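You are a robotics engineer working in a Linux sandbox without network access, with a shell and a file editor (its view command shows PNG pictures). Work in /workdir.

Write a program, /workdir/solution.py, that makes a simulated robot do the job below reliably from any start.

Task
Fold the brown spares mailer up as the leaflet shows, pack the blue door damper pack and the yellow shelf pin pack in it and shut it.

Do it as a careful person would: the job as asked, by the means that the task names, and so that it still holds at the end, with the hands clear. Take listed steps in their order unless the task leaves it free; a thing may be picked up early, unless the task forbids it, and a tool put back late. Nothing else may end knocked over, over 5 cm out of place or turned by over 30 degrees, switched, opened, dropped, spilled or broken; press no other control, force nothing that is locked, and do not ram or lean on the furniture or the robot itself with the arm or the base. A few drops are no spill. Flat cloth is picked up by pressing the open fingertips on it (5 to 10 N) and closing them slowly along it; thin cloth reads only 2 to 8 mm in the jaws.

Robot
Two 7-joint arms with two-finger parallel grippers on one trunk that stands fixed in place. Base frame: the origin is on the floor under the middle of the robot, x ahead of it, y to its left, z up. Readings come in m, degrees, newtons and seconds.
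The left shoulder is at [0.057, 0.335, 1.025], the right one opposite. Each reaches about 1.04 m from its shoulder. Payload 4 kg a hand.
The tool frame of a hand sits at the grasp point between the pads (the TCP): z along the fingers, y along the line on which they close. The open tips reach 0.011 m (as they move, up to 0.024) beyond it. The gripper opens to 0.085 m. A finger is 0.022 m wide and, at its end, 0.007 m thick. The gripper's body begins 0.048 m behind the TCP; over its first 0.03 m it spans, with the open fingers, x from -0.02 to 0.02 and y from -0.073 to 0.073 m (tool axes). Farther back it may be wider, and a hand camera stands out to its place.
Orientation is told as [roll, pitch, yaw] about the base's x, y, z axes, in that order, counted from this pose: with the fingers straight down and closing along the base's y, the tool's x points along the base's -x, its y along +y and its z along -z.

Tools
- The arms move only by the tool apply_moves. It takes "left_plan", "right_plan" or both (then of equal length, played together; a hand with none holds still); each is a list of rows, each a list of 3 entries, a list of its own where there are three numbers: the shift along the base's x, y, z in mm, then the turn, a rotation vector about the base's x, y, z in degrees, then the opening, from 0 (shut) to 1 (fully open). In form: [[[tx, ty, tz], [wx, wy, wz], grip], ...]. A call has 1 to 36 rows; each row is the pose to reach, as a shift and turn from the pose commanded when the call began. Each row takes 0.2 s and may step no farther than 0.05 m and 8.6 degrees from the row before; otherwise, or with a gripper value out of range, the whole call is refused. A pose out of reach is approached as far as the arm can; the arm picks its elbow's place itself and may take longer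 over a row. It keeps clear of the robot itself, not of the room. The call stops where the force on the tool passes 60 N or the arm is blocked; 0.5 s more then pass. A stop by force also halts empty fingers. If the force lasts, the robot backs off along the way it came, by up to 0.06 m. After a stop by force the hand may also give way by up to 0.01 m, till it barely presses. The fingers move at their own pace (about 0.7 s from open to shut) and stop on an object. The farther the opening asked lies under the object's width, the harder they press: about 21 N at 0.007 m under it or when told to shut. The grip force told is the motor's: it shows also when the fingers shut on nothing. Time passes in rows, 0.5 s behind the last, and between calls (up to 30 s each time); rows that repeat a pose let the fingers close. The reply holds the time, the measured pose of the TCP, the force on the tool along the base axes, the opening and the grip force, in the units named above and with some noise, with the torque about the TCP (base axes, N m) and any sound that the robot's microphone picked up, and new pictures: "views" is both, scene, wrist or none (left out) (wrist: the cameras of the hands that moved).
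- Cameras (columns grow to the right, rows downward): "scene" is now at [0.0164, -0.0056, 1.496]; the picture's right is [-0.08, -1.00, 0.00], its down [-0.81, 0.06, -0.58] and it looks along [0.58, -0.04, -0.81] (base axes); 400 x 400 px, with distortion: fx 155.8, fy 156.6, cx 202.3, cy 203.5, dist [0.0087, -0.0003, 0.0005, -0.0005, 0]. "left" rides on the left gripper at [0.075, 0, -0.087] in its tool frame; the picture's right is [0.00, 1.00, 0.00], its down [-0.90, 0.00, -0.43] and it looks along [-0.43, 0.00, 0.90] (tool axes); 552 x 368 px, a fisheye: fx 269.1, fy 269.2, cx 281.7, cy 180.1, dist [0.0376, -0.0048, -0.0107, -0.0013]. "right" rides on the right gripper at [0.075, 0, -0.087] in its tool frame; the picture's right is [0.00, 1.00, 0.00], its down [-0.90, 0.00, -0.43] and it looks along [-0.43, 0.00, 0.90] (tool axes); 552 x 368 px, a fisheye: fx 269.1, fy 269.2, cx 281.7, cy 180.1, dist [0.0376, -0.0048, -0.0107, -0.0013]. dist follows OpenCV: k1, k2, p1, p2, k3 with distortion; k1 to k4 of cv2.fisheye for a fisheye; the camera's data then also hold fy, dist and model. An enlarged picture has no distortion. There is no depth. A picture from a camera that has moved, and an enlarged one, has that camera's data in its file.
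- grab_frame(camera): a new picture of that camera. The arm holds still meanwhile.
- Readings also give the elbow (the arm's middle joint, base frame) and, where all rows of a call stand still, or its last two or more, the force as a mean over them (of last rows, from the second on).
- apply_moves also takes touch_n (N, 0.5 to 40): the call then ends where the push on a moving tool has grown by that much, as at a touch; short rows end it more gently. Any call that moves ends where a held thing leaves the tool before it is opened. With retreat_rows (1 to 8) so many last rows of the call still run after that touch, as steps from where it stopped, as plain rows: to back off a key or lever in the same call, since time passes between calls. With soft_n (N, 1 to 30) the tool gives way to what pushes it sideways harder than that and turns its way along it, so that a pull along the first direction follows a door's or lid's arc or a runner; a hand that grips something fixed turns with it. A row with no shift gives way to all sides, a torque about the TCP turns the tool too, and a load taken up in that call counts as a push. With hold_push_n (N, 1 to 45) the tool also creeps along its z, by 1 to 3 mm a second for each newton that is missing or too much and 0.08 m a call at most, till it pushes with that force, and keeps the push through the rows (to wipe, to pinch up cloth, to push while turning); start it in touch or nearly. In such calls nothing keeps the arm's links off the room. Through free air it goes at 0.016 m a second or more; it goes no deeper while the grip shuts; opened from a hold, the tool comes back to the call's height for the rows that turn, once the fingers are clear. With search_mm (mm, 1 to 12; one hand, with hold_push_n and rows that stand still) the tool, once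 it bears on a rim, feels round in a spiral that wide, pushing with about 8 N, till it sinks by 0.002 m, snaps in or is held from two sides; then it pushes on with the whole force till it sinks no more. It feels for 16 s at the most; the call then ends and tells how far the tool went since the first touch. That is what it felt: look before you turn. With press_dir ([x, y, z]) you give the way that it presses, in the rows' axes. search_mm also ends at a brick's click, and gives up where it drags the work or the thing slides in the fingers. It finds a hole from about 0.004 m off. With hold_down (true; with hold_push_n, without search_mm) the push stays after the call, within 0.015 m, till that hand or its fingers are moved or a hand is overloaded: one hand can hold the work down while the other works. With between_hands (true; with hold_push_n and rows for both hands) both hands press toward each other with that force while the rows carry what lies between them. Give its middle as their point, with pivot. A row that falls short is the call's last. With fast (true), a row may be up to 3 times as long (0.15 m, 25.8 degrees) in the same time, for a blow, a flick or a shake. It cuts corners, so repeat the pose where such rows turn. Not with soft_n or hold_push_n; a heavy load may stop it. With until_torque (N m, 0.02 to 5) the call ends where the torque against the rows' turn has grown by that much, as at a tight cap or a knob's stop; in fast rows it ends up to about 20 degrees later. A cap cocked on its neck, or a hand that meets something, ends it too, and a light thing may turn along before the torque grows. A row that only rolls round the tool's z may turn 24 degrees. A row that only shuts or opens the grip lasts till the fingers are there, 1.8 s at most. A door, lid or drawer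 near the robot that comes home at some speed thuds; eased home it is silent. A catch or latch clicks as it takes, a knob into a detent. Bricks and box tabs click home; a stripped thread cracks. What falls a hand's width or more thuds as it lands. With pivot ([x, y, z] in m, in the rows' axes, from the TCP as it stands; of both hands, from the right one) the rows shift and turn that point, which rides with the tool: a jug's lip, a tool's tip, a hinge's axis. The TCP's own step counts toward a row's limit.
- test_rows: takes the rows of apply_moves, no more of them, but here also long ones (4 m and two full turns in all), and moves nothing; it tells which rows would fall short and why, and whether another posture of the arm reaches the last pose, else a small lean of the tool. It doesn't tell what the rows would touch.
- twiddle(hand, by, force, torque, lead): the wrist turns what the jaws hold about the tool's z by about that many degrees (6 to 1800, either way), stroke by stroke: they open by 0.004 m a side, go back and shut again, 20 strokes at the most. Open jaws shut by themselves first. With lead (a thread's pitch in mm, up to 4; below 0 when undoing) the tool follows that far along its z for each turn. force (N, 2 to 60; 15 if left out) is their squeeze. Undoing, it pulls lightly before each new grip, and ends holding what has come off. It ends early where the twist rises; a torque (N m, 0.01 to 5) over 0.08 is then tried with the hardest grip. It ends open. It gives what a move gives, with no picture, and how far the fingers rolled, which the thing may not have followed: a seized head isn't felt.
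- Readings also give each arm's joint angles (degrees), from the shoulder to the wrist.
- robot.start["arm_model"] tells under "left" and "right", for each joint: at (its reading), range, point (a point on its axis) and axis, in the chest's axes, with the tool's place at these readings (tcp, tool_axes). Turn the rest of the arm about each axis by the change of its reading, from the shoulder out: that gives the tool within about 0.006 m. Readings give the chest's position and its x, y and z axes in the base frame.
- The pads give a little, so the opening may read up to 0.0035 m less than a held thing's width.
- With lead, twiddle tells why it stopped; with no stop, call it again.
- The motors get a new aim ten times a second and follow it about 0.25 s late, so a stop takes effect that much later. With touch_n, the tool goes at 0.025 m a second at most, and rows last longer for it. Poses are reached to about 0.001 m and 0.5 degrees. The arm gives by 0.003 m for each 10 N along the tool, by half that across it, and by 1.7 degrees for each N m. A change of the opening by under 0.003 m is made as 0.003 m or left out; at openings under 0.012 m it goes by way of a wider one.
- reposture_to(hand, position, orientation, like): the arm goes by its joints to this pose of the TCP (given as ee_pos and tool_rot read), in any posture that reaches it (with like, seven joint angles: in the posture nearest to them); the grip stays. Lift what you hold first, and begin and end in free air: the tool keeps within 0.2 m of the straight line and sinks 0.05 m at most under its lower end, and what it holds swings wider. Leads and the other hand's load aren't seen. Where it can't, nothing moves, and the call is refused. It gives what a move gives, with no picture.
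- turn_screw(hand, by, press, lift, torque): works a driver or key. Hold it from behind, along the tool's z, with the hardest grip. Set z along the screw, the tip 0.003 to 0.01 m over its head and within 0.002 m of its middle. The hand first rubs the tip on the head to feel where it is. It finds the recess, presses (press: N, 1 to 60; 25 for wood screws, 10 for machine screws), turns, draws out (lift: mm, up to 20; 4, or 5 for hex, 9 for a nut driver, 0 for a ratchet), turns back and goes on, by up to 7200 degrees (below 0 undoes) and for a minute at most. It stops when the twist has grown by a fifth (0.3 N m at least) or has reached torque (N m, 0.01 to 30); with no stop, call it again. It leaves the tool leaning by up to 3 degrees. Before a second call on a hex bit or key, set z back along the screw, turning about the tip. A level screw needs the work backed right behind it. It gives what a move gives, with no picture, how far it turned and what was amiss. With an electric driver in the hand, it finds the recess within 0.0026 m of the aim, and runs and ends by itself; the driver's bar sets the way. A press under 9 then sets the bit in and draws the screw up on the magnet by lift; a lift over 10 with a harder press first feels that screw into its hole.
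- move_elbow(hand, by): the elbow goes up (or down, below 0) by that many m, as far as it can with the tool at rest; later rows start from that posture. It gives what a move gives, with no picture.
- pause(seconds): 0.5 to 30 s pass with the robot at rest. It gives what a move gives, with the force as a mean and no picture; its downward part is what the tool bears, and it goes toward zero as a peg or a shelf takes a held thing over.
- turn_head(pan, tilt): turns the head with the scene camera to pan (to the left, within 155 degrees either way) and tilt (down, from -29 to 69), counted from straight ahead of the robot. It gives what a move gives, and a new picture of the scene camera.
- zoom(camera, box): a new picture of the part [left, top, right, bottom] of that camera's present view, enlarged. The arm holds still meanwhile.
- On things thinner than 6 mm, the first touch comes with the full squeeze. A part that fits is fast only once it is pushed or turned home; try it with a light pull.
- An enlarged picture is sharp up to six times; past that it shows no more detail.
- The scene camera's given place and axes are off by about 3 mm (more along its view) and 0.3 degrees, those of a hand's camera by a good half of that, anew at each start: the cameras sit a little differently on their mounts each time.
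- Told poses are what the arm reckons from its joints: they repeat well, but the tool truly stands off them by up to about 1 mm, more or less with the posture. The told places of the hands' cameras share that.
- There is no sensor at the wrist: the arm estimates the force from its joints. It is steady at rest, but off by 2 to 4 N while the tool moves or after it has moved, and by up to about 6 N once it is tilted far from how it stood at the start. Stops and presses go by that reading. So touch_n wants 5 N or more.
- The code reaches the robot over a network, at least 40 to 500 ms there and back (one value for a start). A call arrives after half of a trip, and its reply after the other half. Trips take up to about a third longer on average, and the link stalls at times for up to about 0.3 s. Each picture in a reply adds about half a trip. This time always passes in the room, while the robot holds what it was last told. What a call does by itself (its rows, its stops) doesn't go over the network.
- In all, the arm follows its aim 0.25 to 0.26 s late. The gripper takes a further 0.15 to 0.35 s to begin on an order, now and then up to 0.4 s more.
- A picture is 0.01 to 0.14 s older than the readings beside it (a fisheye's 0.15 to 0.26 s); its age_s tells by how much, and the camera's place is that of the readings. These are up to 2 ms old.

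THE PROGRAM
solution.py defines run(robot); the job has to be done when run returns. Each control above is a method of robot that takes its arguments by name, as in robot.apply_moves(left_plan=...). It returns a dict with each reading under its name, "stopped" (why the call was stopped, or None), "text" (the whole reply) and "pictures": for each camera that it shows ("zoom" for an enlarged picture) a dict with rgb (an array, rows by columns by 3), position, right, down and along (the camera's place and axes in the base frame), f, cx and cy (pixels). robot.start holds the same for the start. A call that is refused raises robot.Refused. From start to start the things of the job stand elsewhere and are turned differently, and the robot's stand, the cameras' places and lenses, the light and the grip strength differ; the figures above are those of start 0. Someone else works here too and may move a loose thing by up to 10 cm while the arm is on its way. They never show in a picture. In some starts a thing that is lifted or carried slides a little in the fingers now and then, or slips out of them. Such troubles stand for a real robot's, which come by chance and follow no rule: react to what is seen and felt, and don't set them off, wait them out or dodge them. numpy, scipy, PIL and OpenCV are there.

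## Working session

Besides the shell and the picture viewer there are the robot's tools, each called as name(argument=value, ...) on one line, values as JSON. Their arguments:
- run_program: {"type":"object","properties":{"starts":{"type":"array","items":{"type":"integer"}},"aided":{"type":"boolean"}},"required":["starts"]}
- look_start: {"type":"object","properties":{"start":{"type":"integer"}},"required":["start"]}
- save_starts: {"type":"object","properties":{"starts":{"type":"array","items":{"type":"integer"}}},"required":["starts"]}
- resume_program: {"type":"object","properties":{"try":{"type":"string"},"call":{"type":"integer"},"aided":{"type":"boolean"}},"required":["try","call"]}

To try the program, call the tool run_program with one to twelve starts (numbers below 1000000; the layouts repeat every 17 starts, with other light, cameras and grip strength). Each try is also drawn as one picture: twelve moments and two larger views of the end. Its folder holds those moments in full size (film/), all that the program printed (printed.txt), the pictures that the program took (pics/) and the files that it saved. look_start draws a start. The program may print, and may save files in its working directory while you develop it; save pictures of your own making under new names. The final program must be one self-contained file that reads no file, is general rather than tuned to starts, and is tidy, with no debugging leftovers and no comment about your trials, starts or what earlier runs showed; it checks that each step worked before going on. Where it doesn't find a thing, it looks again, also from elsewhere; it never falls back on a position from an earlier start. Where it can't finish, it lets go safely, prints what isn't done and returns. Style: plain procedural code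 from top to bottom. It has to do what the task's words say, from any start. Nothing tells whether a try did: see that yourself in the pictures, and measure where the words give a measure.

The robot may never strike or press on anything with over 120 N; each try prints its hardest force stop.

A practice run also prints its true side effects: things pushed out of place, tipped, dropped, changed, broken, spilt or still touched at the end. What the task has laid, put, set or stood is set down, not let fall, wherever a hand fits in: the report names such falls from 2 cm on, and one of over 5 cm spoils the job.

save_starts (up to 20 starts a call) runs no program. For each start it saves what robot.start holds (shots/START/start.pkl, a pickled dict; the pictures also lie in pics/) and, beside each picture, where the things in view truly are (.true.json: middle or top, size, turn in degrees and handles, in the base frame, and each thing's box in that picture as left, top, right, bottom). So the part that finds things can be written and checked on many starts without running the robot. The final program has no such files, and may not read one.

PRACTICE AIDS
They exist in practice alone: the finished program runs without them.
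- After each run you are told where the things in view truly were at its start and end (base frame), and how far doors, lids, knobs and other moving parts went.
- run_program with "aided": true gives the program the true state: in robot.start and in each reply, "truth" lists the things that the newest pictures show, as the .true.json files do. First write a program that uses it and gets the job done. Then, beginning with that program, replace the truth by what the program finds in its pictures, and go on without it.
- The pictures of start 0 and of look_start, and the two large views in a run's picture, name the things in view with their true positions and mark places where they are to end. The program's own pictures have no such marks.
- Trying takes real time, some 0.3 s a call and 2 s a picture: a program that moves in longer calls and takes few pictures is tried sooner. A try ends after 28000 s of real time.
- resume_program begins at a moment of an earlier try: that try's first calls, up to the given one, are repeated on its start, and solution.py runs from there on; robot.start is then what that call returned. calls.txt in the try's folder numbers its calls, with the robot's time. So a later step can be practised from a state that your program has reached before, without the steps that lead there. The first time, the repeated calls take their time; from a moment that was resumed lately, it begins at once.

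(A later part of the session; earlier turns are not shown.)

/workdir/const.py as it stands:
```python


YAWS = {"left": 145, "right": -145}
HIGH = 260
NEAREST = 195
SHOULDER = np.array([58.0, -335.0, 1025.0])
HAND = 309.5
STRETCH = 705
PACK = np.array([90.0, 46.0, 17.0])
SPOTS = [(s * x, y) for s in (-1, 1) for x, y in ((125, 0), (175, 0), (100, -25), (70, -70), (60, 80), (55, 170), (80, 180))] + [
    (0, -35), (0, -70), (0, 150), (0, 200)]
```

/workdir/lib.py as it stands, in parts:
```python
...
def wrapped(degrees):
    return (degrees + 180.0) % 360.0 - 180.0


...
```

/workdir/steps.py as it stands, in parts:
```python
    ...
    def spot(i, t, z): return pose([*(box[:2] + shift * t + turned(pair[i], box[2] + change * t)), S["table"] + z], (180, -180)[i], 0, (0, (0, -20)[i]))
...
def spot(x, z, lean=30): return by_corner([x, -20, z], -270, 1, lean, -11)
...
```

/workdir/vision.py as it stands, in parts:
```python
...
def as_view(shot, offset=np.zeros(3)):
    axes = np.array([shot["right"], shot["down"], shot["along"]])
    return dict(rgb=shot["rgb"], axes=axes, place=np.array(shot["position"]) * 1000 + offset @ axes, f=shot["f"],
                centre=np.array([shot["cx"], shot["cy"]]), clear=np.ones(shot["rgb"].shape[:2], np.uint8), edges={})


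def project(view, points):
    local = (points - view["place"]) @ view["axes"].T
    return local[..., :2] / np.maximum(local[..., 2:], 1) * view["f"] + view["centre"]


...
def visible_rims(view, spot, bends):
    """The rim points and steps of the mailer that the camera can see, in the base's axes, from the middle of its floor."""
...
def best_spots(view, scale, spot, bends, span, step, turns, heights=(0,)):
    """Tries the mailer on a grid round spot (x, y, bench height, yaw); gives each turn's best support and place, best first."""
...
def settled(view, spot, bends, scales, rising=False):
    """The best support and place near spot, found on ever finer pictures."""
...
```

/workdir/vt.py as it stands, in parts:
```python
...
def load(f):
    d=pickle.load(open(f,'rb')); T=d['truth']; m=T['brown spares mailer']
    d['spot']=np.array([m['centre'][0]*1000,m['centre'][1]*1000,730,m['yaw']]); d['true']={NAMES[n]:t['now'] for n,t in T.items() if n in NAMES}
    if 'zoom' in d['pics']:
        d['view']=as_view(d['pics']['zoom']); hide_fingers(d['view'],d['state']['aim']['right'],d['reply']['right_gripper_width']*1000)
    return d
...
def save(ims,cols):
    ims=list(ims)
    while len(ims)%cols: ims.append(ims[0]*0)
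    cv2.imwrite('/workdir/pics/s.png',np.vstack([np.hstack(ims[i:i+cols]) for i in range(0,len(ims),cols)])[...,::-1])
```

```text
truly, at the end (base frame, m): brown spares mailer middle [0.524, -0.053, 0.731], turned -95.0 degrees; blue door damper pack middle [0.915, 0.051, 0.738], turned 126.0 degrees; brown spares mailer inside top [0.527, -0.053, 0.733], turned -95.0 degrees; yellow shelf pin pack middle [0.811, 0.151, 0.738], turned -5.0 degrees; brown spares mailer left front ear middle [0.448, 0.068, 0.731], turned to -0.0 degrees (shut 90.0, open 0.0); brown spares mailer left back ear middle [0.617, 0.055, 0.731], turned to 0.0 degrees (shut 90.0, open 0.0); brown spares mailer back wall middle [0.609, -0.06, 0.731], turned to -0.0 degrees (shut 90.0, open 0.0); brown spares mailer left outer wall middle [0.533, 0.07, 0.731], turned to -0.0 degrees (shut 90.0, open 0.0); brown spares mailer left wall top middle [0.536, 0.103, 0.731], turned to 0.0 degrees (shut 90.0, open 0.0); mailer leaflet middle [0.65, 0.284, 0.987], turned 0.0 degrees; brown spares mailer left lid wing middle [0.702, 0.037, 0.731], turned to 0.0 degrees (shut 90.0, open 0.0); brown spares mailer left inner wall middle [0.538, 0.135, 0.731], turned to 0.0 degrees (shut 90.0, open 0.0); brown spares mailer lid middle [0.693, -0.066, 0.731], turned to -0.0 degrees (shut 90.0, open 0.0); brown spares mailer front wall middle [0.438, -0.046, 0.731], turned to 0.0 degrees (shut 90.0, open 0.0); brown spares mailer right back ear middle [0.599, -0.174, 0.731], turned to 0.0 degrees (shut 90.0, open 0.0); brown spares mailer right outer wall middle [0.514, -0.175, 0.731], turned to -0.0 degrees (shut 90.0, open 0.0)
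truly, parts that move: brown spares mailer right inner wall turns from 90 (shut) to 0 (open) degrees: -0 at the start, -0 to -0 on the way, -0 at the end; brown spares mailer right wall top turns from 90 (shut) to 0 (open) degrees: -0 at the start, -0 to -0 on the way, -0 at the end; brown spares mailer right outer wall turns from 90 (shut) to 0 (open) degrees: -0 at the start, -0 to -0 on the way, -0 at the end; brown spares mailer right back ear turns from 90 (shut) to 0 (open) degrees: 0 at the start, 0 to 0 on the way, 0 at the end; brown spares mailer right front ear turns from 90 (shut) to 0 (open) degrees: -0 at the start, -0 to -0 on the way, -0 at the end; brown spares mailer left front ear turns from 90 (shut) to 0 (open) degrees: -0 at the start, -0 to -0 on the way, -0 at the end; brown spares mailer left inner wall turns from 90 (shut) to 0 (open) degrees: 0 at the start, 0 to 0 on the way, 0 at the end; brown spares mailer left wall top turns from 90 (shut) to 0 (open) degrees: 0 at the start, 0 to 0 on the way, 0 at the end

start 7: the program ran to its end; ended at 16 s after 8 calls; force stops 0; side effects: none; picture: runs/032_start7/film.png
truly, at the start (base frame, m): brown spares mailer middle [0.524, 0.092, 0.731], turned 55.0 degrees; blue door damper pack middle [0.856, 0.126, 0.738], turned -97.0 degrees; brown spares mailer inside top [0.521, 0.094, 0.733], turned 55.0 degrees; yellow shelf pin pack middle [0.768, -0.016, 0.738], turned 146.0 degrees; mailer leaflet middle [0.55, 0.433, 0.987], turned 0.0 degrees; brown spares mailer left front ear middle [0.528, -0.051, 0.731], turned to -0.0 degrees (shut 90.0, open 0.0); brown spares mailer left inner wall middle [0.416, -0.062, 0.731], turned to 0.0 degrees (shut 90.0,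 open 0.0); brown spares mailer left wall top middle [0.435, -0.036, 0.731], turned to 0.0 degrees (shut 90.0, open 0.0); brown spares mailer left outer wall middle [0.454, -0.009, 0.731], turned to -0.0 degrees (shut 90.0, open 0.0); brown spares mailer front wall middle [0.594, 0.043, 0.731], turned to 0.0 degrees (shut 90.0, open 0.0); brown spares mailer left back ear middle [0.389, 0.046, 0.731], turned to 0.0 degrees (shut 90.0, open 0.0); brown spares mailer right lid wing middle [0.443, 0.275, 0.731], turned to 0.0 degrees (shut 90.0, open 0.0); brown spares mailer right back ear middle [0.521, 0.235, 0.731], turned to 0.0 degrees (shut 90.0, open 0.0); brown spares mailer right inner wall middle [0.632, 0.246, 0.731], turned to 0.0 degrees (shut 90.0, open 0.0); brown spares mailer right wall top middle [0.613, 0.22, 0.731], turned to 0.0 degrees (shut 90.0, open 0.0); brown spares mailer right outer wall middle [0.595, 0.193, 0.731], turned to -0.0 degrees (shut 90.0, open 0.0)
truly, at the end (base frame, m): brown spares mailer middle [0.524, 0.092, 0.731], turned 55.0 degrees; blue door damper pack middle [0.856, 0.126, 0.738], turned -97.0 degrees; brown spares mailer inside top [0.521, 0.094, 0.733], turned 55.0 degrees; yellow shelf pin pack middle [0.768, -0.016, 0.738], turned 146.0 degrees; brown spares mailer tuck flap middle [0.318, 0.236, 0.731], turned to -0.0 degrees (shut 90.0, open 0.0); brown spares mailer right lid wing middle [0.443, 0.275, 0.731], turned to 0.0 degrees (shut 90.0, open 0.0); brown spares mailer lid middle [0.384, 0.19, 0.731], turned to -0.0 degrees (shut 90.0, open 0.0); mailer leaflet middle [0.55, 0.433, 0.987], turned 0.0 degrees; brown spares mailer back wall middle [0.454, 0.141, 0.731], turned to -0.0 degrees (shut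 90.0, open 0.0); brown spares mailer right back ear middle [0.521, 0.235, 0.731], turned to 0.0 degrees (shut 90.0, open 0.0); brown spares mailer left front ear middle [0.528, -0.051, 0.731], turned to -0.0 degrees (shut 90.0, open 0.0); brown spares mailer left lid wing middle [0.324, 0.105, 0.731], turned to 0.0 degrees (shut 90.0, open 0.0); brown spares mailer front wall middle [0.594, 0.043, 0.731], turned to 0.0 degrees (shut 90.0, open 0.0); brown spares mailer left back ear middle [0.389, 0.046, 0.731], turned to 0.0 degrees (shut 90.0, open 0.0); brown spares mailer left outer wall middle [0.454, -0.009, 0.731], turned to -0.0 degrees (shut 90.0, open 0.0); brown spares mailer right outer wall middle [0.595, 0.193, 0.731], turned to -0.0 degrees (shut 90.0, open 0.0)
truly, parts that move: brown spares mailer left front ear turns from 90 (shut) to 0 (open) degrees: -0 at the start, -0 to -0 on the way, -0 at the end; brown spares mailer left inner wall turns from 90 (shut) to 0 (open) degrees: 0 at the start, 0 to 0 on the way, 0 at the end; brown spares mailer left wall top turns from 90 (shut) to 0 (open) degrees: 0 at the start, 0 to 0 on the way, 0 at the end; brown spares mailer left outer wall turns from 90 (shut) to 0 (open) degrees: -0 at the start, -0 to -0 on the way, -0 at the end; brown spares mailer front wall turns from 90 (shut) to 0 (open) degrees: 0 at the start, 0 to 0 on the way, 0 at the end; brown spares mailer left back ear turns from 90 (shut) to 0 (open) degrees: 0 at the start, 0 to 0 on the way, 0 at the end; brown spares mailer right lid wing turns from 90 (shut) to 0 (open) degrees: 0 at the start, 0 to 0 on the way, 0 at the end; brown spares mailer right back ear turns from 90 (shut) to 0 (open) degrees: 0 at the start, 0 to 0 on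 the way, 0 at the end

start 8: the program ran to its end; ended at 18 s after 8 calls; force stops 0; side effects: none; picture: runs/032_start8/film.png
truly, at the start (base frame, m): brown spares mailer middle [0.599, 0.074, 0.731], turned 17.0 degrees; blue door damper pack middle [0.819, -0.108, 0.738], turned -114.0 degrees; brown spares mailer inside top [0.598, 0.078, 0.733], turned 17.0 degrees; yellow shelf pin pack middle [0.895, 0.111, 0.738], turned 84.0 degrees; mailer leaflet middle [0.6, 0.333, 0.987], turned 0.0 degrees; brown spares mailer tuck flap middle [0.524, 0.314, 0.731], turned to -0.0 degrees (shut 90.0, open 0.0); brown spares mailer left lid wing middle [0.449, 0.207, 0.731], turned to 0.0 degrees (shut 90.0, open 0.0); brown spares mailer lid middle [0.548, 0.237, 0.731], turned to -0.0 degrees (shut 90.0, open 0.0); brown spares mailer left front ear middle [0.515, -0.041, 0.731], turned to -0.0 degrees (shut 90.0, open 0.0); brown spares mailer left back ear middle [0.464, 0.121, 0.731], turned to 0.0 degrees (shut 90.0, open 0.0); brown spares mailer back wall middle [0.573, 0.156, 0.731], turned to -0.0 degrees (shut 90.0, open 0.0); brown spares mailer left inner wall middle [0.419, 0.018, 0.731], turned to 0.0 degrees (shut 90.0, open 0.0); brown spares mailer right lid wing middle [0.647, 0.269, 0.731], turned to 0.0 degrees (shut 90.0, open 0.0); brown spares mailer left wall top middle [0.45, 0.028, 0.731], turned to 0.0 degrees (shut 90.0, open 0.0); brown spares mailer left outer wall middle [0.482, 0.037, 0.731], turned to -0.0 degrees (shut 90.0, open 0.0); brown spares mailer right back ear middle [0.683, 0.189, 0.731], turned to 0.0 degrees (shut 90.0, open 0.0)
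truly, at the end (base frame, m): brown spares mailer middle [0.599, 0.074, 0.731], turned 17.0 degrees; blue door damper pack middle [0.819, -0.108, 0.738], turned -114.0 degrees; brown spares mailer inside top [0.598, 0.078, 0.733], turned 17.0 degrees; yellow shelf pin pack middle [0.895, 0.111, 0.738], turned 84.0 degrees; brown spares mailer left lid wing middle [0.449, 0.207, 0.731], turned to 0.0 degrees (shut 90.0, open 0.0); brown spares mailer left back ear middle [0.464, 0.121, 0.731], turned to 0.0 degrees (shut 90.0, open 0.0); brown spares mailer front wall middle [0.625, -0.008, 0.731], turned to 0.0 degrees (shut 90.0, open 0.0); brown spares mailer left front ear middle [0.515, -0.041, 0.731], turned to -0.0 degrees (shut 90.0, open 0.0); brown spares mailer left inner wall middle [0.419, 0.018, 0.731], turned to 0.0 degrees (shut 90.0, open 0.0); brown spares mailer left wall top middle [0.45, 0.028, 0.731], turned to 0.0 degrees (shut 90.0, open 0.0); brown spares mailer left outer wall middle [0.482, 0.037, 0.731], turned to -0.0 degrees (shut 90.0, open 0.0); mailer leaflet middle [0.6, 0.333, 0.987], turned 0.0 degrees; brown spares mailer right front ear middle [0.734, 0.028, 0.731], turned to -0.0 degrees (shut 90.0, open 0.0); brown spares mailer lid middle [0.548, 0.237, 0.731], turned to -0.0 degrees (shut 90.0, open 0.0); brown spares mailer back wall middle [0.573, 0.156, 0.731], turned to -0.0 degrees (shut 90.0, open 0.0); brown spares mailer right outer wall middle [0.716, 0.111, 0.731], turned to -0.0 degrees (shut 90.0, open 0.0)
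truly, parts that move: brown spares mailer tuck flap turns from 90 (shut) to 0 (open) degrees: -0 at the start, -0 to -0 on the way, -0 at the end; brown spares mailer left lid wing turns from 90 (shut) to 0 (open) degrees: 0 at the start, 0 to 0 on the way, 0 at the end; brown spares mailer lid turns from 90 (shut) to 0 (open) degrees: -0 at the start, -0 to -0 on the way, -0 at the end; brown spares mailer left front ear turns from 90 (shut) to 0 (open) degrees: -0 at the start, -0 to -0 on the way, -0 at the end; brown spares mailer left back ear turns from 90 (shut) to 0 (open) degrees: 0 at the start, 0 to 0 on the way, 0 at the end; brown spares mailer back wall turns from 90 (shut) to 0 (open) degrees: -0 at the start, -0 to -0 on the way, -0 at the end; brown spares mailer left inner wall turns from 90 (shut) to 0 (open) degrees: 0 at the start, 0 to 0 on the way, 0 at the end; brown spares mailer right lid wing turns from 90 (shut) to 0 (open) degrees: 0 at the start, 0 to 0 on the way, 0 at the end

start 9: the program ran to its end; ended at 19 s after 8 calls; force stops 0; side effects: none; picture: runs/032_start9/film.png
truly, at the start (base frame, m): brown spares mailer middle [0.606, 0.016, 0.731], turned 73.0 degrees; blue door damper pack middle [0.826, -0.081, 0.738], turned 34.0 degrees; brown spares mailer inside top [0.603, 0.017, 0.733], turned 73.0 degrees; yellow shelf pin pack middle [0.908, 0.029, 0.738], turned -155.0 degrees; brown spares mailer left inner wall middle [0.551, -0.164, 0.731], turned to -0.0 degrees (shut 90.0, open 0.0); mailer leaflet middle [0.65, 0.384, 0.987], turned 0.0 degrees; brown spares mailer left wall top middle [0.561, -0.133, 0.731], turned to -0.0 degrees (shut 90.0, open 0.0); brown spares mailer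 right lid wing middle [0.473, 0.166, 0.731], turned to 0.0 degrees (shut 90.0, open 0.0); brown spares mailer left outer wall middle [0.57, -0.101, 0.731], turned to -0.0 degrees (shut 90.0, open 0.0); brown spares mailer left back ear middle [0.492, -0.069, 0.731], turned to 0.0 degrees (shut 90.0, open 0.0); brown spares mailer tuck flap middle [0.366, 0.09, 0.731], turned to -0.0 degrees (shut 90.0, open 0.0); brown spares mailer lid middle [0.443, 0.066, 0.731], turned to -0.0 degrees (shut 90.0, open 0.0); brown spares mailer right back ear middle [0.559, 0.151, 0.731], turned to 0.0 degrees (shut 90.0, open 0.0); brown spares mailer left front ear middle [0.654, -0.118, 0.731], turned to -0.0 degrees (shut 90.0, open 0.0); brown spares mailer back wall middle [0.524, 0.041, 0.731], turned to -0.0 degrees (shut 90.0, open 0.0); brown spares mailer left lid wing middle [0.412, -0.033, 0.731], turned to 0.0 degrees (shut 90.0, open 0.0)
truly, at the end (base frame, m): brown spares mailer middle [0.606, 0.016, 0.731], turned 73.0 degrees; blue door damper pack middle [0.826, -0.081, 0.738], turned 34.0 degrees; brown spares mailer inside top [0.603, 0.017, 0.733], turned 73.0 degrees; yellow shelf pin pack middle [0.908, 0.029, 0.738], turned -155.0 degrees; brown spares mailer right lid wing middle [0.473, 0.166, 0.731], turned to 0.0 degrees (shut 90.0, open 0.0); brown spares mailer left front ear middle [0.654, -0.118, 0.731], turned to -0.0 degrees (shut 90.0, open 0.0); brown spares mailer tuck flap middle [0.366, 0.09, 0.731], turned to -0.0 degrees (shut 90.0, open 0.0); brown spares mailer left outer wall middle [0.57, -0.101, 0.731], turned to -0.0 degrees (shut 90.0, open 0.0); brown spares mailer left wall top middle [0.561, -0.133, 0.731], turned to -0.0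 degrees (shut 90.0, open 0.0); brown spares mailer front wall middle [0.688, -0.009, 0.731], turned to 0.0 degrees (shut 90.0, open 0.0); brown spares mailer left inner wall middle [0.551, -0.164, 0.731], turned to -0.0 degrees (shut 90.0, open 0.0); brown spares mailer lid middle [0.443, 0.066, 0.731], turned to -0.0 degrees (shut 90.0, open 0.0); brown spares mailer left back ear middle [0.492, -0.069, 0.731], turned to 0.0 degrees (shut 90.0, open 0.0); brown spares mailer right back ear middle [0.559, 0.151, 0.731], turned to 0.0 degrees (shut 90.0, open 0.0); brown spares mailer back wall middle [0.524, 0.041, 0.731], turned to -0.0 degrees (shut 90.0, open 0.0); mailer leaflet middle [0.65, 0.384, 0.987], turned 0.0 degrees
truly, parts that move: brown spares mailer left inner wall turns from 90 (shut) to 0 (open) degrees: -0 at the start, -0 to -0 on the way, -0 at the end; brown spares mailer left wall top turns from 90 (shut) to 0 (open) degrees: -0 at the start, -0 to -0 on the way, -0 at the end; brown spares mailer right lid wing turns from 90 (shut) to 0 (open) degrees: 0 at the start, 0 to 0 on the way, 0 at the end; brown spares mailer left outer wall turns from 90 (shut) to 0 (open) degrees: -0 at the start, -0 to -0 on the way, -0 at the end; brown spares mailer left back ear turns from 90 (shut) to 0 (open) degrees: 0 at the start, 0 to 0 on the way, 0 at the end; brown spares mailer tuck flap turns from 90 (shut) to 0 (open) degrees: -0 at the start, -0 to -0 on the way, -0 at the end; brown spares mailer lid turns from 90 (shut) to 0 (open) degrees: -0 at the start, -0 to -0 on the way, -0 at the end; brown spares mailer right back ear turns from 90 (shut) to 0 (open) degrees: 0 at the start, 0 to 0 on the way, 0 at the end

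start 10: the program ran to its end; ended at 17 s after 8 calls; force stops 0; side effects: none; picture: runs/032_start10/film.png
truly, at the start (base frame, m): brown spares mailer middle [0.556, -0.113, 0.731], turned -2.0 degrees; blue door damper pack middle [0.831, -0.011, 0.738], turned -137.0 degrees; brown spares mailer inside top [0.556, -0.109, 0.733], turned -2.0 degrees; yellow shelf pin pack middle [0.851, 0.165, 0.738], turned -56.0 degrees; mailer leaflet middle [0.55, 0.333, 0.987], turned 0.0 degrees; brown spares mailer tuck flap middle [0.566, 0.138, 0.731], turned to -0.0 degrees (shut 90.0, open 0.0); brown spares mailer left lid wing middle [0.459, 0.062, 0.731], turned to 0.0 degrees (shut 90.0, open 0.0); brown spares mailer lid middle [0.563, 0.058, 0.731], turned to -0.0 degrees (shut 90.0, open 0.0); brown spares mailer left front ear middle [0.438, -0.193, 0.731], turned to -0.0 degrees (shut 90.0, open 0.0); brown spares mailer left outer wall middle [0.433, -0.108, 0.731], turned to -0.0 degrees (shut 90.0, open 0.0); brown spares mailer left wall top middle [0.4, -0.107, 0.731], turned to 0.0 degrees (shut 90.0, open 0.0); brown spares mailer right lid wing middle [0.666, 0.054, 0.731], turned to 0.0 degrees (shut 90.0, open 0.0); brown spares mailer left inner wall middle [0.368, -0.105, 0.731], turned to 0.0 degrees (shut 90.0, open 0.0); brown spares mailer back wall middle [0.559, -0.027, 0.731], turned to -0.0 degrees (shut 90.0, open 0.0); brown spares mailer left back ear middle [0.444, -0.024, 0.731], turned to 0.0 degrees (shut 90.0, open 0.0); brown spares mailer front wall middle [0.552, -0.198, 0.731], turned to -0.0 degrees (shut 90.0, open 0.0)
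truly, at the end (base frame, m): brown spares mailer middle [0.556, -0.113, 0.731], turned -2.0 degrees; blue door damper pack middle [0.831, -0.011, 0.738], turned -137.0 degrees; brown spares mailer inside top [0.556, -0.109, 0.733], turned -2.0 degrees; yellow shelf pin pack middle [0.851, 0.165, 0.738], turned -56.0 degrees; mailer leaflet middle [0.55, 0.333, 0.987], turned 0.0 degrees; brown spares mailer back wall middle [0.559, -0.027, 0.731], turned to -0.0 degrees (shut 90.0, open 0.0); brown spares mailer lid middle [0.563, 0.058, 0.731], turned to -0.0 degrees (shut 90.0, open 0.0); brown spares mailer left lid wing middle [0.459, 0.062, 0.731], turned to 0.0 degrees (shut 90.0, open 0.0); brown spares mailer right back ear middle [0.674, -0.033, 0.731], turned to 0.0 degrees (shut 90.0, open 0.0); brown spares mailer right lid wing middle [0.666, 0.054, 0.731], turned to 0.0 degrees (shut 90.0, open 0.0); brown spares mailer tuck flap middle [0.566, 0.138, 0.731], turned to -0.0 degrees (shut 90.0, open 0.0); brown spares mailer left back ear middle [0.444, -0.024, 0.731], turned to 0.0 degrees (shut 90.0, open 0.0); brown spares mailer right outer wall middle [0.679, -0.118, 0.731], turned to -0.0 degrees (shut 90.0, open 0.0); brown spares mailer right wall top middle [0.712, -0.119, 0.731], turned to 0.0 degrees (shut 90.0, open 0.0); brown spares mailer left outer wall middle [0.433, -0.108, 0.731], turned to -0.0 degrees (shut 90.0, open 0.0); brown spares mailer right inner wall middle [0.744, -0.12, 0.731], turned to 0.0 degrees (shut 90.0, open 0.0)
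truly, parts that move: brown spares mailer tuck flap turns from 90 (shut) to 0 (open) degrees: -0 at the start, -0 to -0 on the way, -0 at the end; brown spares mailer left lid wing turns from 90 (shut) to 0 (open) degrees: 0 at the start, 0 to 0 on the way, 0 at the end; brown spares mailer lid turns from 90 (shut) to 0 (open) degrees: -0 at the start, -0 to -0 on the way, -0 at the end; brown spares mailer left front ear turns from 90 (shut) to 0 (open) degrees: -0 at the start, -0 to -0 on the way, -0 at the end; brown spares mailer left outer wall turns from 90 (shut) to 0 (open) degrees: -0 at the start, -0 to -0 on the way, -0 at the end; brown spares mailer left wall top turns from 90 (shut) to 0 (open) degrees: 0 at the start, 0 to 0 on the way, 0 at the end; brown spares mailer right lid wing turns from 90 (shut) to 0 (open) degrees: 0 at the start, 0 to 0 on the way, 0 at the end; brown spares mailer left inner wall turns from 90 (shut) to 0 (open) degrees: 0 at the start, 0 to 0 on the way, 0 at the end

start 11: the program ran to its end; ended at 17 s after 8 calls; force stops 0; side effects: none; picture: runs/032_start11/film.png
truly, at the start (base frame, m): brown spares mailer middle [0.506, -0.071, 0.731], turned -27.0 degrees; blue door damper pack middle [0.767, -0.045, 0.738], turned 105.0 degrees; brown spares mailer inside top [0.507, -0.067, 0.733], turned -27.0 degrees; yellow shelf pin pack middle [0.73, 0.211, 0.738], turned 147.0 degrees; mailer leaflet middle [0.55, 0.334, 0.987], turned 0.0 degrees; brown spares mailer right front ear middle [0.57, -0.198, 0.731], turned to -0.0 degrees (shut 90.0, open 0.0); brown spares mailer left lid wing middle [0.49, 0.129, 0.731], turned to 0.0 degrees (shut 90.0, open 0.0); brown spares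 mailer front wall middle [0.467, -0.147, 0.731], turned to 0.0 degrees (shut 90.0, open 0.0); brown spares mailer right outer wall middle [0.615, -0.126, 0.731], turned to -0.0 degrees (shut 90.0, open 0.0); brown spares mailer tuck flap middle [0.618, 0.154, 0.731], turned to -0.0 degrees (shut 90.0, open 0.0); brown spares mailer right wall top middle [0.645, -0.141, 0.731], turned to 0.0 degrees (shut 90.0, open 0.0); brown spares mailer right inner wall middle [0.674, -0.155, 0.731], turned to 0.0 degrees (shut 90.0, open 0.0); brown spares mailer lid middle [0.582, 0.082, 0.731], turned to -0.0 degrees (shut 90.0, open 0.0); brown spares mailer left back ear middle [0.441, 0.056, 0.731], turned to 0.0 degrees (shut 90.0, open 0.0); brown spares mailer back wall middle [0.544, 0.006, 0.731], turned to -0.0 degrees (shut 90.0, open 0.0); brown spares mailer left front ear middle [0.365, -0.095, 0.731], turned to -0.0 degrees (shut 90.0, open 0.0)
truly, at the end (base frame, m): brown spares mailer middle [0.506, -0.071, 0.731], turned -27.0 degrees; blue door damper pack middle [0.767, -0.045, 0.738], turned 105.0 degrees; brown spares mailer inside top [0.507, -0.067, 0.733], turned -27.0 degrees; yellow shelf pin pack middle [0.73, 0.211, 0.738], turned 147.0 degrees; mailer leaflet middle [0.55, 0.334, 0.987], turned 0.0 degrees; brown spares mailer left lid wing middle [0.49, 0.129, 0.731], turned to 0.0 degrees (shut 90.0, open 0.0); brown spares mailer lid middle [0.582, 0.082, 0.731], turned to -0.0 degrees (shut 90.0, open 0.0); brown spares mailer left back ear middle [0.441, 0.056, 0.731], turned to 0.0 degrees (shut 90.0, open 0.0); brown spares mailer back wall middle [0.544, 0.006, 0.731], turned to -0.0 degrees (shut 90.0, open 0.0); brown spares mailer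 left inner wall middle [0.337, 0.013, 0.731], turned to 0.0 degrees (shut 90.0, open 0.0); brown spares mailer left wall top middle [0.366, -0.001, 0.731], turned to 0.0 degrees (shut 90.0, open 0.0); brown spares mailer tuck flap middle [0.618, 0.154, 0.731], turned to -0.0 degrees (shut 90.0, open 0.0); brown spares mailer right lid wing middle [0.675, 0.036, 0.731], turned to 0.0 degrees (shut 90.0, open 0.0); brown spares mailer left outer wall middle [0.396, -0.016, 0.731], turned to -0.0 degrees (shut 90.0, open 0.0); brown spares mailer right back ear middle [0.646, -0.047, 0.731], turned to 0.0 degrees (shut 90.0, open 0.0); brown spares mailer right outer wall middle [0.615, -0.126, 0.731], turned to -0.0 degrees (shut 90.0, open 0.0)
truly, parts that move: brown spares mailer right front ear turns from 90 (shut) to 0 (open) degrees: -0 at the start, -0 to -0 on the way, -0 at the end; brown spares mailer left lid wing turns from 90 (shut) to 0 (open) degrees: 0 at the start, 0 to 0 on the way, 0 at the end; brown spares mailer front wall turns from 90 (shut) to 0 (open) degrees: 0 at the start, 0 to 0 on the way, 0 at the end; brown spares mailer right outer wall turns from 90 (shut) to 0 (open) degrees: -0 at the start, -0 to -0 on the way, -0 at the end; brown spares mailer tuck flap turns from 90 (shut) to 0 (open) degrees: -0 at the start, -0 to -0 on the way, -0 at the end; brown spares mailer right wall top turns from 90 (shut) to 0 (open) degrees: 0 at the start, 0 to 0 on the way, 0 at the end; brown spares mailer right inner wall turns from 90 (shut) to 0 (open) degrees: 0 at the start, 0 to 0 on the way, 0 at the end; brown spares mailer lid turns from 90 (shut) to 0 (open) degrees: -0 at the start, -0 to -0 on the way, -0 at the end

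start 12: the program ran to its end; ended at 17 s after 8 calls; force stops 0; side effects: none; picture: runs/032_start12/film.png
truly, at the start (base frame, m): brown spares mailer middle [0.568, 0.017, 0.731], turned -14.0 degrees; blue door damper pack middle [0.812, -0.092, 0.738], turned 27.0 degrees; brown spares mailer inside top [0.569, 0.021, 0.733], turned -14.0 degrees; yellow shelf pin pack middle [0.82, 0.095, 0.738], turned -14.0 degrees; mailer leaflet middle [0.539, 0.387, 0.987], turned 0.0 degrees; brown spares mailer left lid wing middle [0.508, 0.208, 0.731], turned to 0.0 degrees (shut 90.0, open 0.0); brown spares mailer left back ear middle [0.477, 0.127, 0.731], turned to 0.0 degrees (shut 90.0, open 0.0); brown spares mailer front wall middle [0.548, -0.066, 0.731], turned to 0.0 degrees (shut 90.0, open 0.0); brown spares mailer lid middle [0.609, 0.183, 0.731], turned to -0.0 degrees (shut 90.0, open 0.0); brown spares mailer back wall middle [0.589, 0.101, 0.731], turned to -0.0 degrees (shut 90.0, open 0.0); brown spares mailer left front ear middle [0.437, -0.038, 0.731], turned to -0.0 degrees (shut 90.0, open 0.0); brown spares mailer tuck flap middle [0.628, 0.261, 0.731], turned to -0.0 degrees (shut 90.0, open 0.0); brown spares mailer right front ear middle [0.66, -0.092, 0.731], turned to -0.0 degrees (shut 90.0, open 0.0); brown spares mailer left outer wall middle [0.449, 0.047, 0.731], turned to -0.0 degrees (shut 90.0, open 0.0); brown spares mailer left wall top middle [0.417, 0.054, 0.731], turned to 0.0 degrees (shut 90.0, open 0.0); brown spares mailer left inner wall middle [0.385, 0.062, 0.731], turned to 0.0 degrees (shut 90.0, open 0.0)
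truly, at the end (base frame, m): brown spares mailer middle [0.568, 0.017, 0.731], turned -14.0 degrees; blue door damper pack middle [0.812, -0.092, 0.738], turned 27.0 degrees; brown spares mailer inside top [0.569, 0.021, 0.733], turned -14.0 degrees; yellow shelf pin pack middle [0.82, 0.095, 0.738], turned -14.0 degrees; mailer leaflet middle [0.539, 0.387, 0.987], turned 0.0 degrees; brown spares mailer front wall middle [0.548, -0.066, 0.731], turned to 0.0 degrees (shut 90.0, open 0.0); brown spares mailer left lid wing middle [0.508, 0.208, 0.731], turned to 0.0 degrees (shut 90.0, open 0.0); brown spares mailer left back ear middle [0.477, 0.127, 0.731], turned to 0.0 degrees (shut 90.0, open 0.0); brown spares mailer right outer wall middle [0.688, -0.012, 0.731], turned to -0.0 degrees (shut 90.0, open 0.0); brown spares mailer right front ear middle [0.66, -0.092, 0.731], turned to -0.0 degrees (shut 90.0, open 0.0); brown spares mailer left inner wall middle [0.385, 0.062, 0.731], turned to 0.0 degrees (shut 90.0, open 0.0); brown spares mailer right wall top middle [0.72, -0.02, 0.731], turned to 0.0 degrees (shut 90.0, open 0.0); brown spares mailer left wall top middle [0.417, 0.054, 0.731], turned to 0.0 degrees (shut 90.0, open 0.0); brown spares mailer back wall middle [0.589, 0.101, 0.731], turned to -0.0 degrees (shut 90.0, open 0.0); brown spares mailer right back ear middle [0.7, 0.072, 0.731], turned to 0.0 degrees (shut 90.0, open 0.0); brown spares mailer right inner wall middle [0.751, -0.027, 0.731], turned to 0.0 degrees (shut 90.0, open 0.0)
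truly, parts that move: brown spares mailer left lid wing turns from 90 (shut) to 0 (open) degrees: 0 at the start, 0 to 0 on the way, 0 at the end; brown spares mailer left back ear turns from 90 (shut) to 0 (open) degrees: 0 at the start, 0 to 0 on the way, 0 at the end; brown spares mailer front wall turns from 90 (shut) to 0 (open) degrees: 0 at the start, 0 to 0 on the way, 0 at the end; brown spares mailer lid turns from 90 (shut) to 0 (open) degrees: -0 at the start, -0 to -0 on the way, -0 at the end; brown spares mailer back wall turns from 90 (shut) to 0 (open) degrees: -0 at the start, -0 to -0 on the way, -0 at the end; brown spares mailer left front ear turns from 90 (shut) to 0 (open) degrees: -0 at the start, -0 to -0 on the way, -0 at the end; brown spares mailer tuck flap turns from 90 (shut) to 0 (open) degrees: -0 at the start, -0 to -0 on the way, -0 at the end; brown spares mailer right front ear turns from 90 (shut) to 0 (open) degrees: -0 at the start, -0 to -0 on the way, -0 at the end
```

```bash
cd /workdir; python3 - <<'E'
exec(open('/workdir/vt.py').read())
ims=[]
for s in (0,1,2,3,4,6,7,8,9,10,11,12):
    d=load(f'/workdir/runs/032_start{s}/look01.pkl'); ims.append(cv2.resize(d['pics']['scene']['rgb'],(400,400)))
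print(d['pics']['scene']['rgb'].shape,d['pics']['scene']['f'])
save(ims,4)
E
```

```text
(400, 400, 3) 323.5
```

View /workdir/pics/s.png

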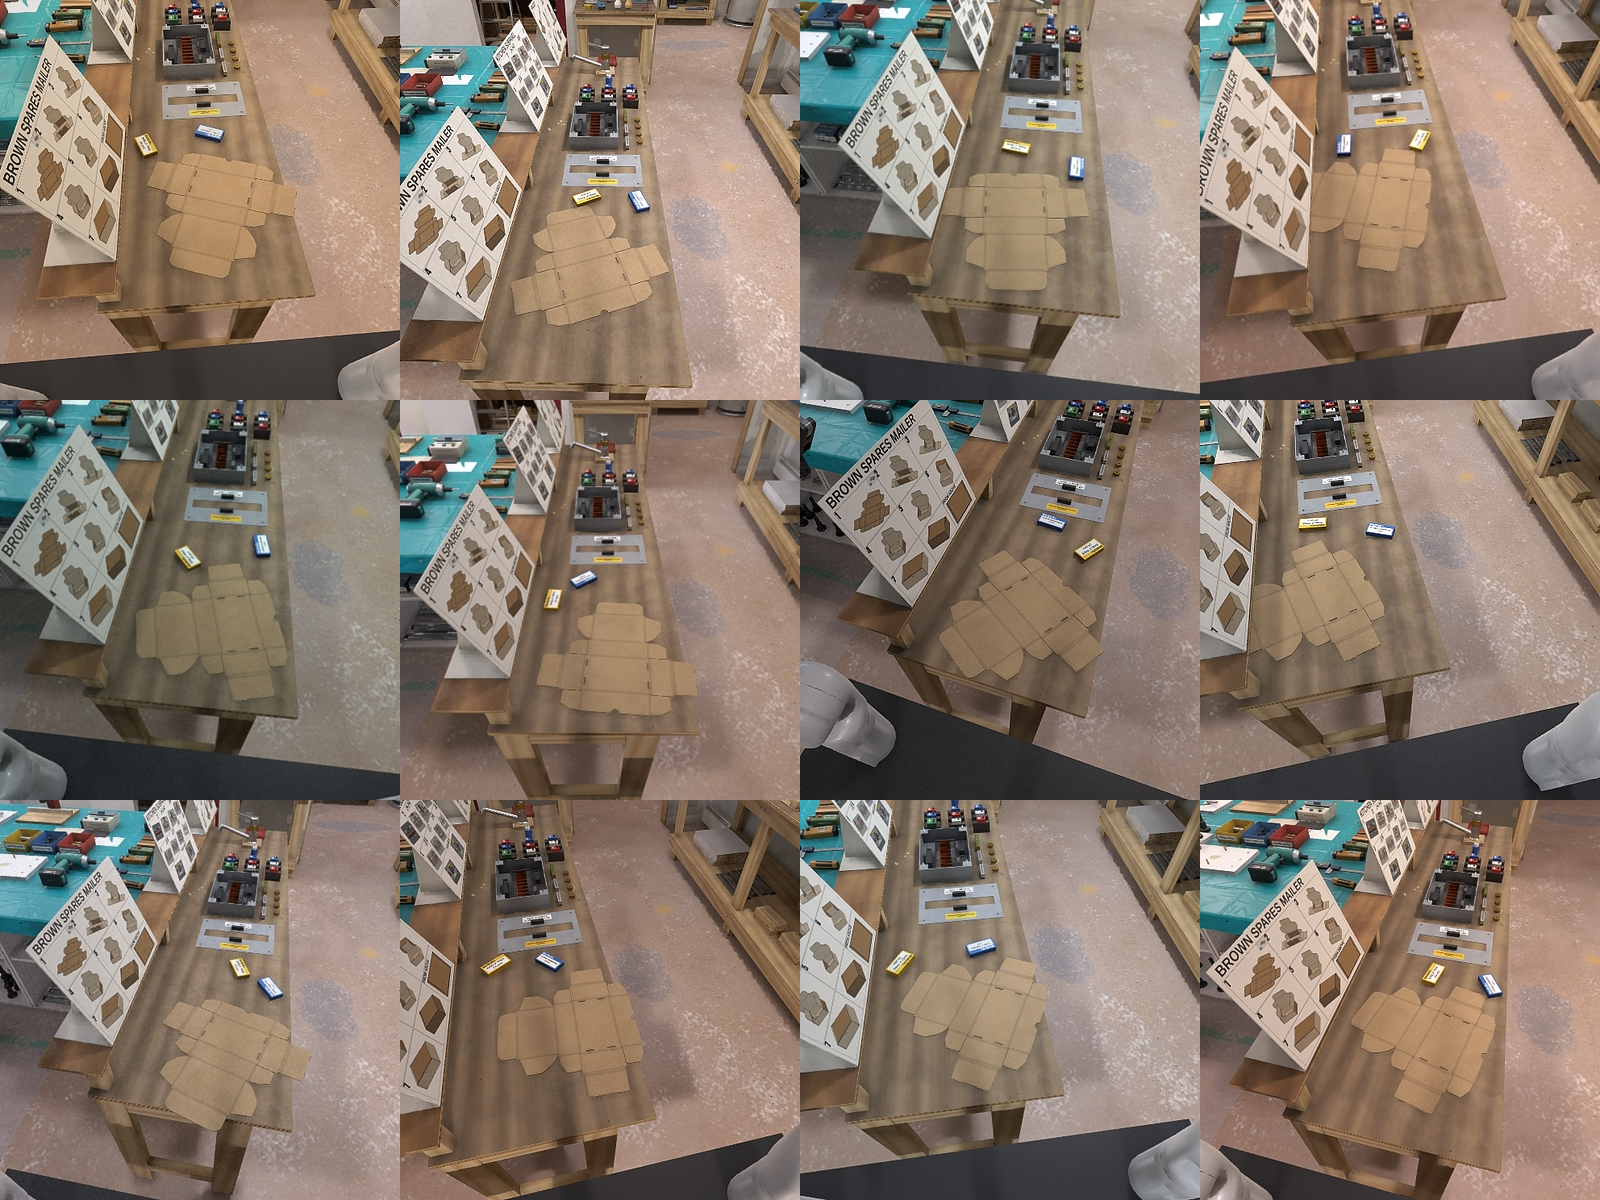

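```bash
cd /workdir && cat >> vision.py <<'E'


def on_plane(view, pixels, height):
    rays = np.column_stack([(pixels - view["centre"]) / view["f"], np.ones(len(pixels))]) @ view["axes"]
    return view["place"] + rays * (height - view["place"][2]) / np.minimum(rays[:, 2:], -1e-3)


def quality(view, score, spot, bends):
    """The support for each mm of rim: about 0.7 and more for a true fit."""
    return score / np.linalg.norm(visible_rims(view, spot, bends)[:, 1], axis=1).sum()


def searched(view, bends, heights):
    """The best support and place for the mailer anywhere before the robot."""
    middle = np.array([600.0, 0, np.mean(heights), 0])
    found = best_spots(view, 3, middle, bends, 400, 9, range(0, 360, 5), np.subtract(heights, middle[2]))
    return max((settled(view, spot, bends, (3, 2, 1), len(heights) > 1) for _, spot in found[:10]), key=lambda f: f[0])


def right_edge(view, spot):
    """The y of the bench's right edge: the strongest change of colour along a line that runs straight ahead."""
    ys = np.arange(spot[1] + 30, spot[1] - 450, -2.0)
    x, y = np.meshgrid(spot[0] + np.arange(-100, 400, 4.0), ys)
    pixels = np.float32(project(view, np.dstack([x, y, np.full_like(x, spot[2])])))
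    colours = np.log(np.float32(cv2.remap(view["rgb"], pixels, None, cv2.INTER_LINEAR, borderMode=cv2.BORDER_REPLICATE)) + 12)
    hues = colours - 0.85 * colours.mean(axis=2, keepdims=True)
    steps = np.linalg.norm(np.median(hues[6:] - hues[:-6], axis=1), axis=1)
    near = slice(max(steps.argmax() - 5, 0), steps.argmax() + 6)
    return np.average(ys[3:-3][near], weights=steps[near] ** 2), steps.max(), np.sort(np.delete(steps,np.arange(len(steps))[near]))[-1]
E
cat > /tmp/t.py <<'E'
exec(open('/workdir/vt.py').read())
for s in sys.argv[1:]:
    d=load(f'/workdir/runs/032_start{s}/look01.pkl'); v=as_view(d['pics']['scene']); t=time.time()
    sc,sp=searched(v,{},range(650,851,50)); e=sp-d['spot']; e[3]=wrapped(e[3])
    edge=d['truth']['mailer leaflet']['centre'][1]*1000-530; r=right_edge(v,np.array([*sp[:2],730]))
    print(s,round(sc),'%.2f'%quality(v,sc,sp,{}),e,round(time.time()-t),'edge %.1f %.3f %.3f'%(r[0]-edge,r[1],r[2]))
E
(python3 /tmp/t.py 0 1 2 3 4 6 > /tmp/a.txt &  python3 /tmp/t.py 7 8 9 10 11 12 >/tmp/b.txt; wait); cat /tmp/a.txt /tmp/b.txt
python3 - <<'E'
exec(open('/workdir/vt.py').read())
ims=[]
for s in (0,1,2,3,4,6,7,8,9,10,11,12):
  for n in (2,3):
    d=load(f'/workdir/runs/032_start{s}/look0{n}.pkl'); ims.append(cv2.resize(d['pics']['zoom']['rgb'],(260,260),interpolation=cv2.INTER_AREA))
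save(ims,6)
E
```

```text
Traceback (most recent call last):
  File "/tmp/t.py", line 4, in <module>
    sc,sp=searched(v,{},range(650,851,50)); e=sp-d['spot']; e[3]=wrapped(e[3])
          ~~~~~~~~^^^^^^^^^^^^^^^^^^^^^^^^
  File "<string>", line 376, in searched
  File "<string>", line 301, in best_spots
  File "<string>", line 290, in support
cv2.error: OpenCV(4.12.0) /io/opencv/modules/imgproc/src/imgwarp.cpp:1713: error: (-215:Assertion failed) dst.cols < SHRT_MAX && dst.rows < SHRT_MAX && src.cols < SHRT_MAX && src.rows < SHRT_MAX in function 'remap'

Traceback (most recent call last):
  File "/tmp/t.py", line 4, in <module>
    sc,sp=searched(v,{},range(650,851,50)); e=sp-d['spot']; e[3]=wrapped(e[3])
          ~~~~~~~~^^^^^^^^^^^^^^^^^^^^^^^^
  File "<string>", line 376, in searched
  File "<string>", line 301, in best_spots
  File "<string>", line 290, in support
cv2.error: OpenCV(4.12.0) /io/opencv/modules/imgproc/src/imgwarp.cpp:1713: error: (-215:Assertion failed) dst.cols < SHRT_MAX && dst.rows < SHRT_MAX && src.cols < SHRT_MAX && src.rows < SHRT_MAX in function 'remap'
```

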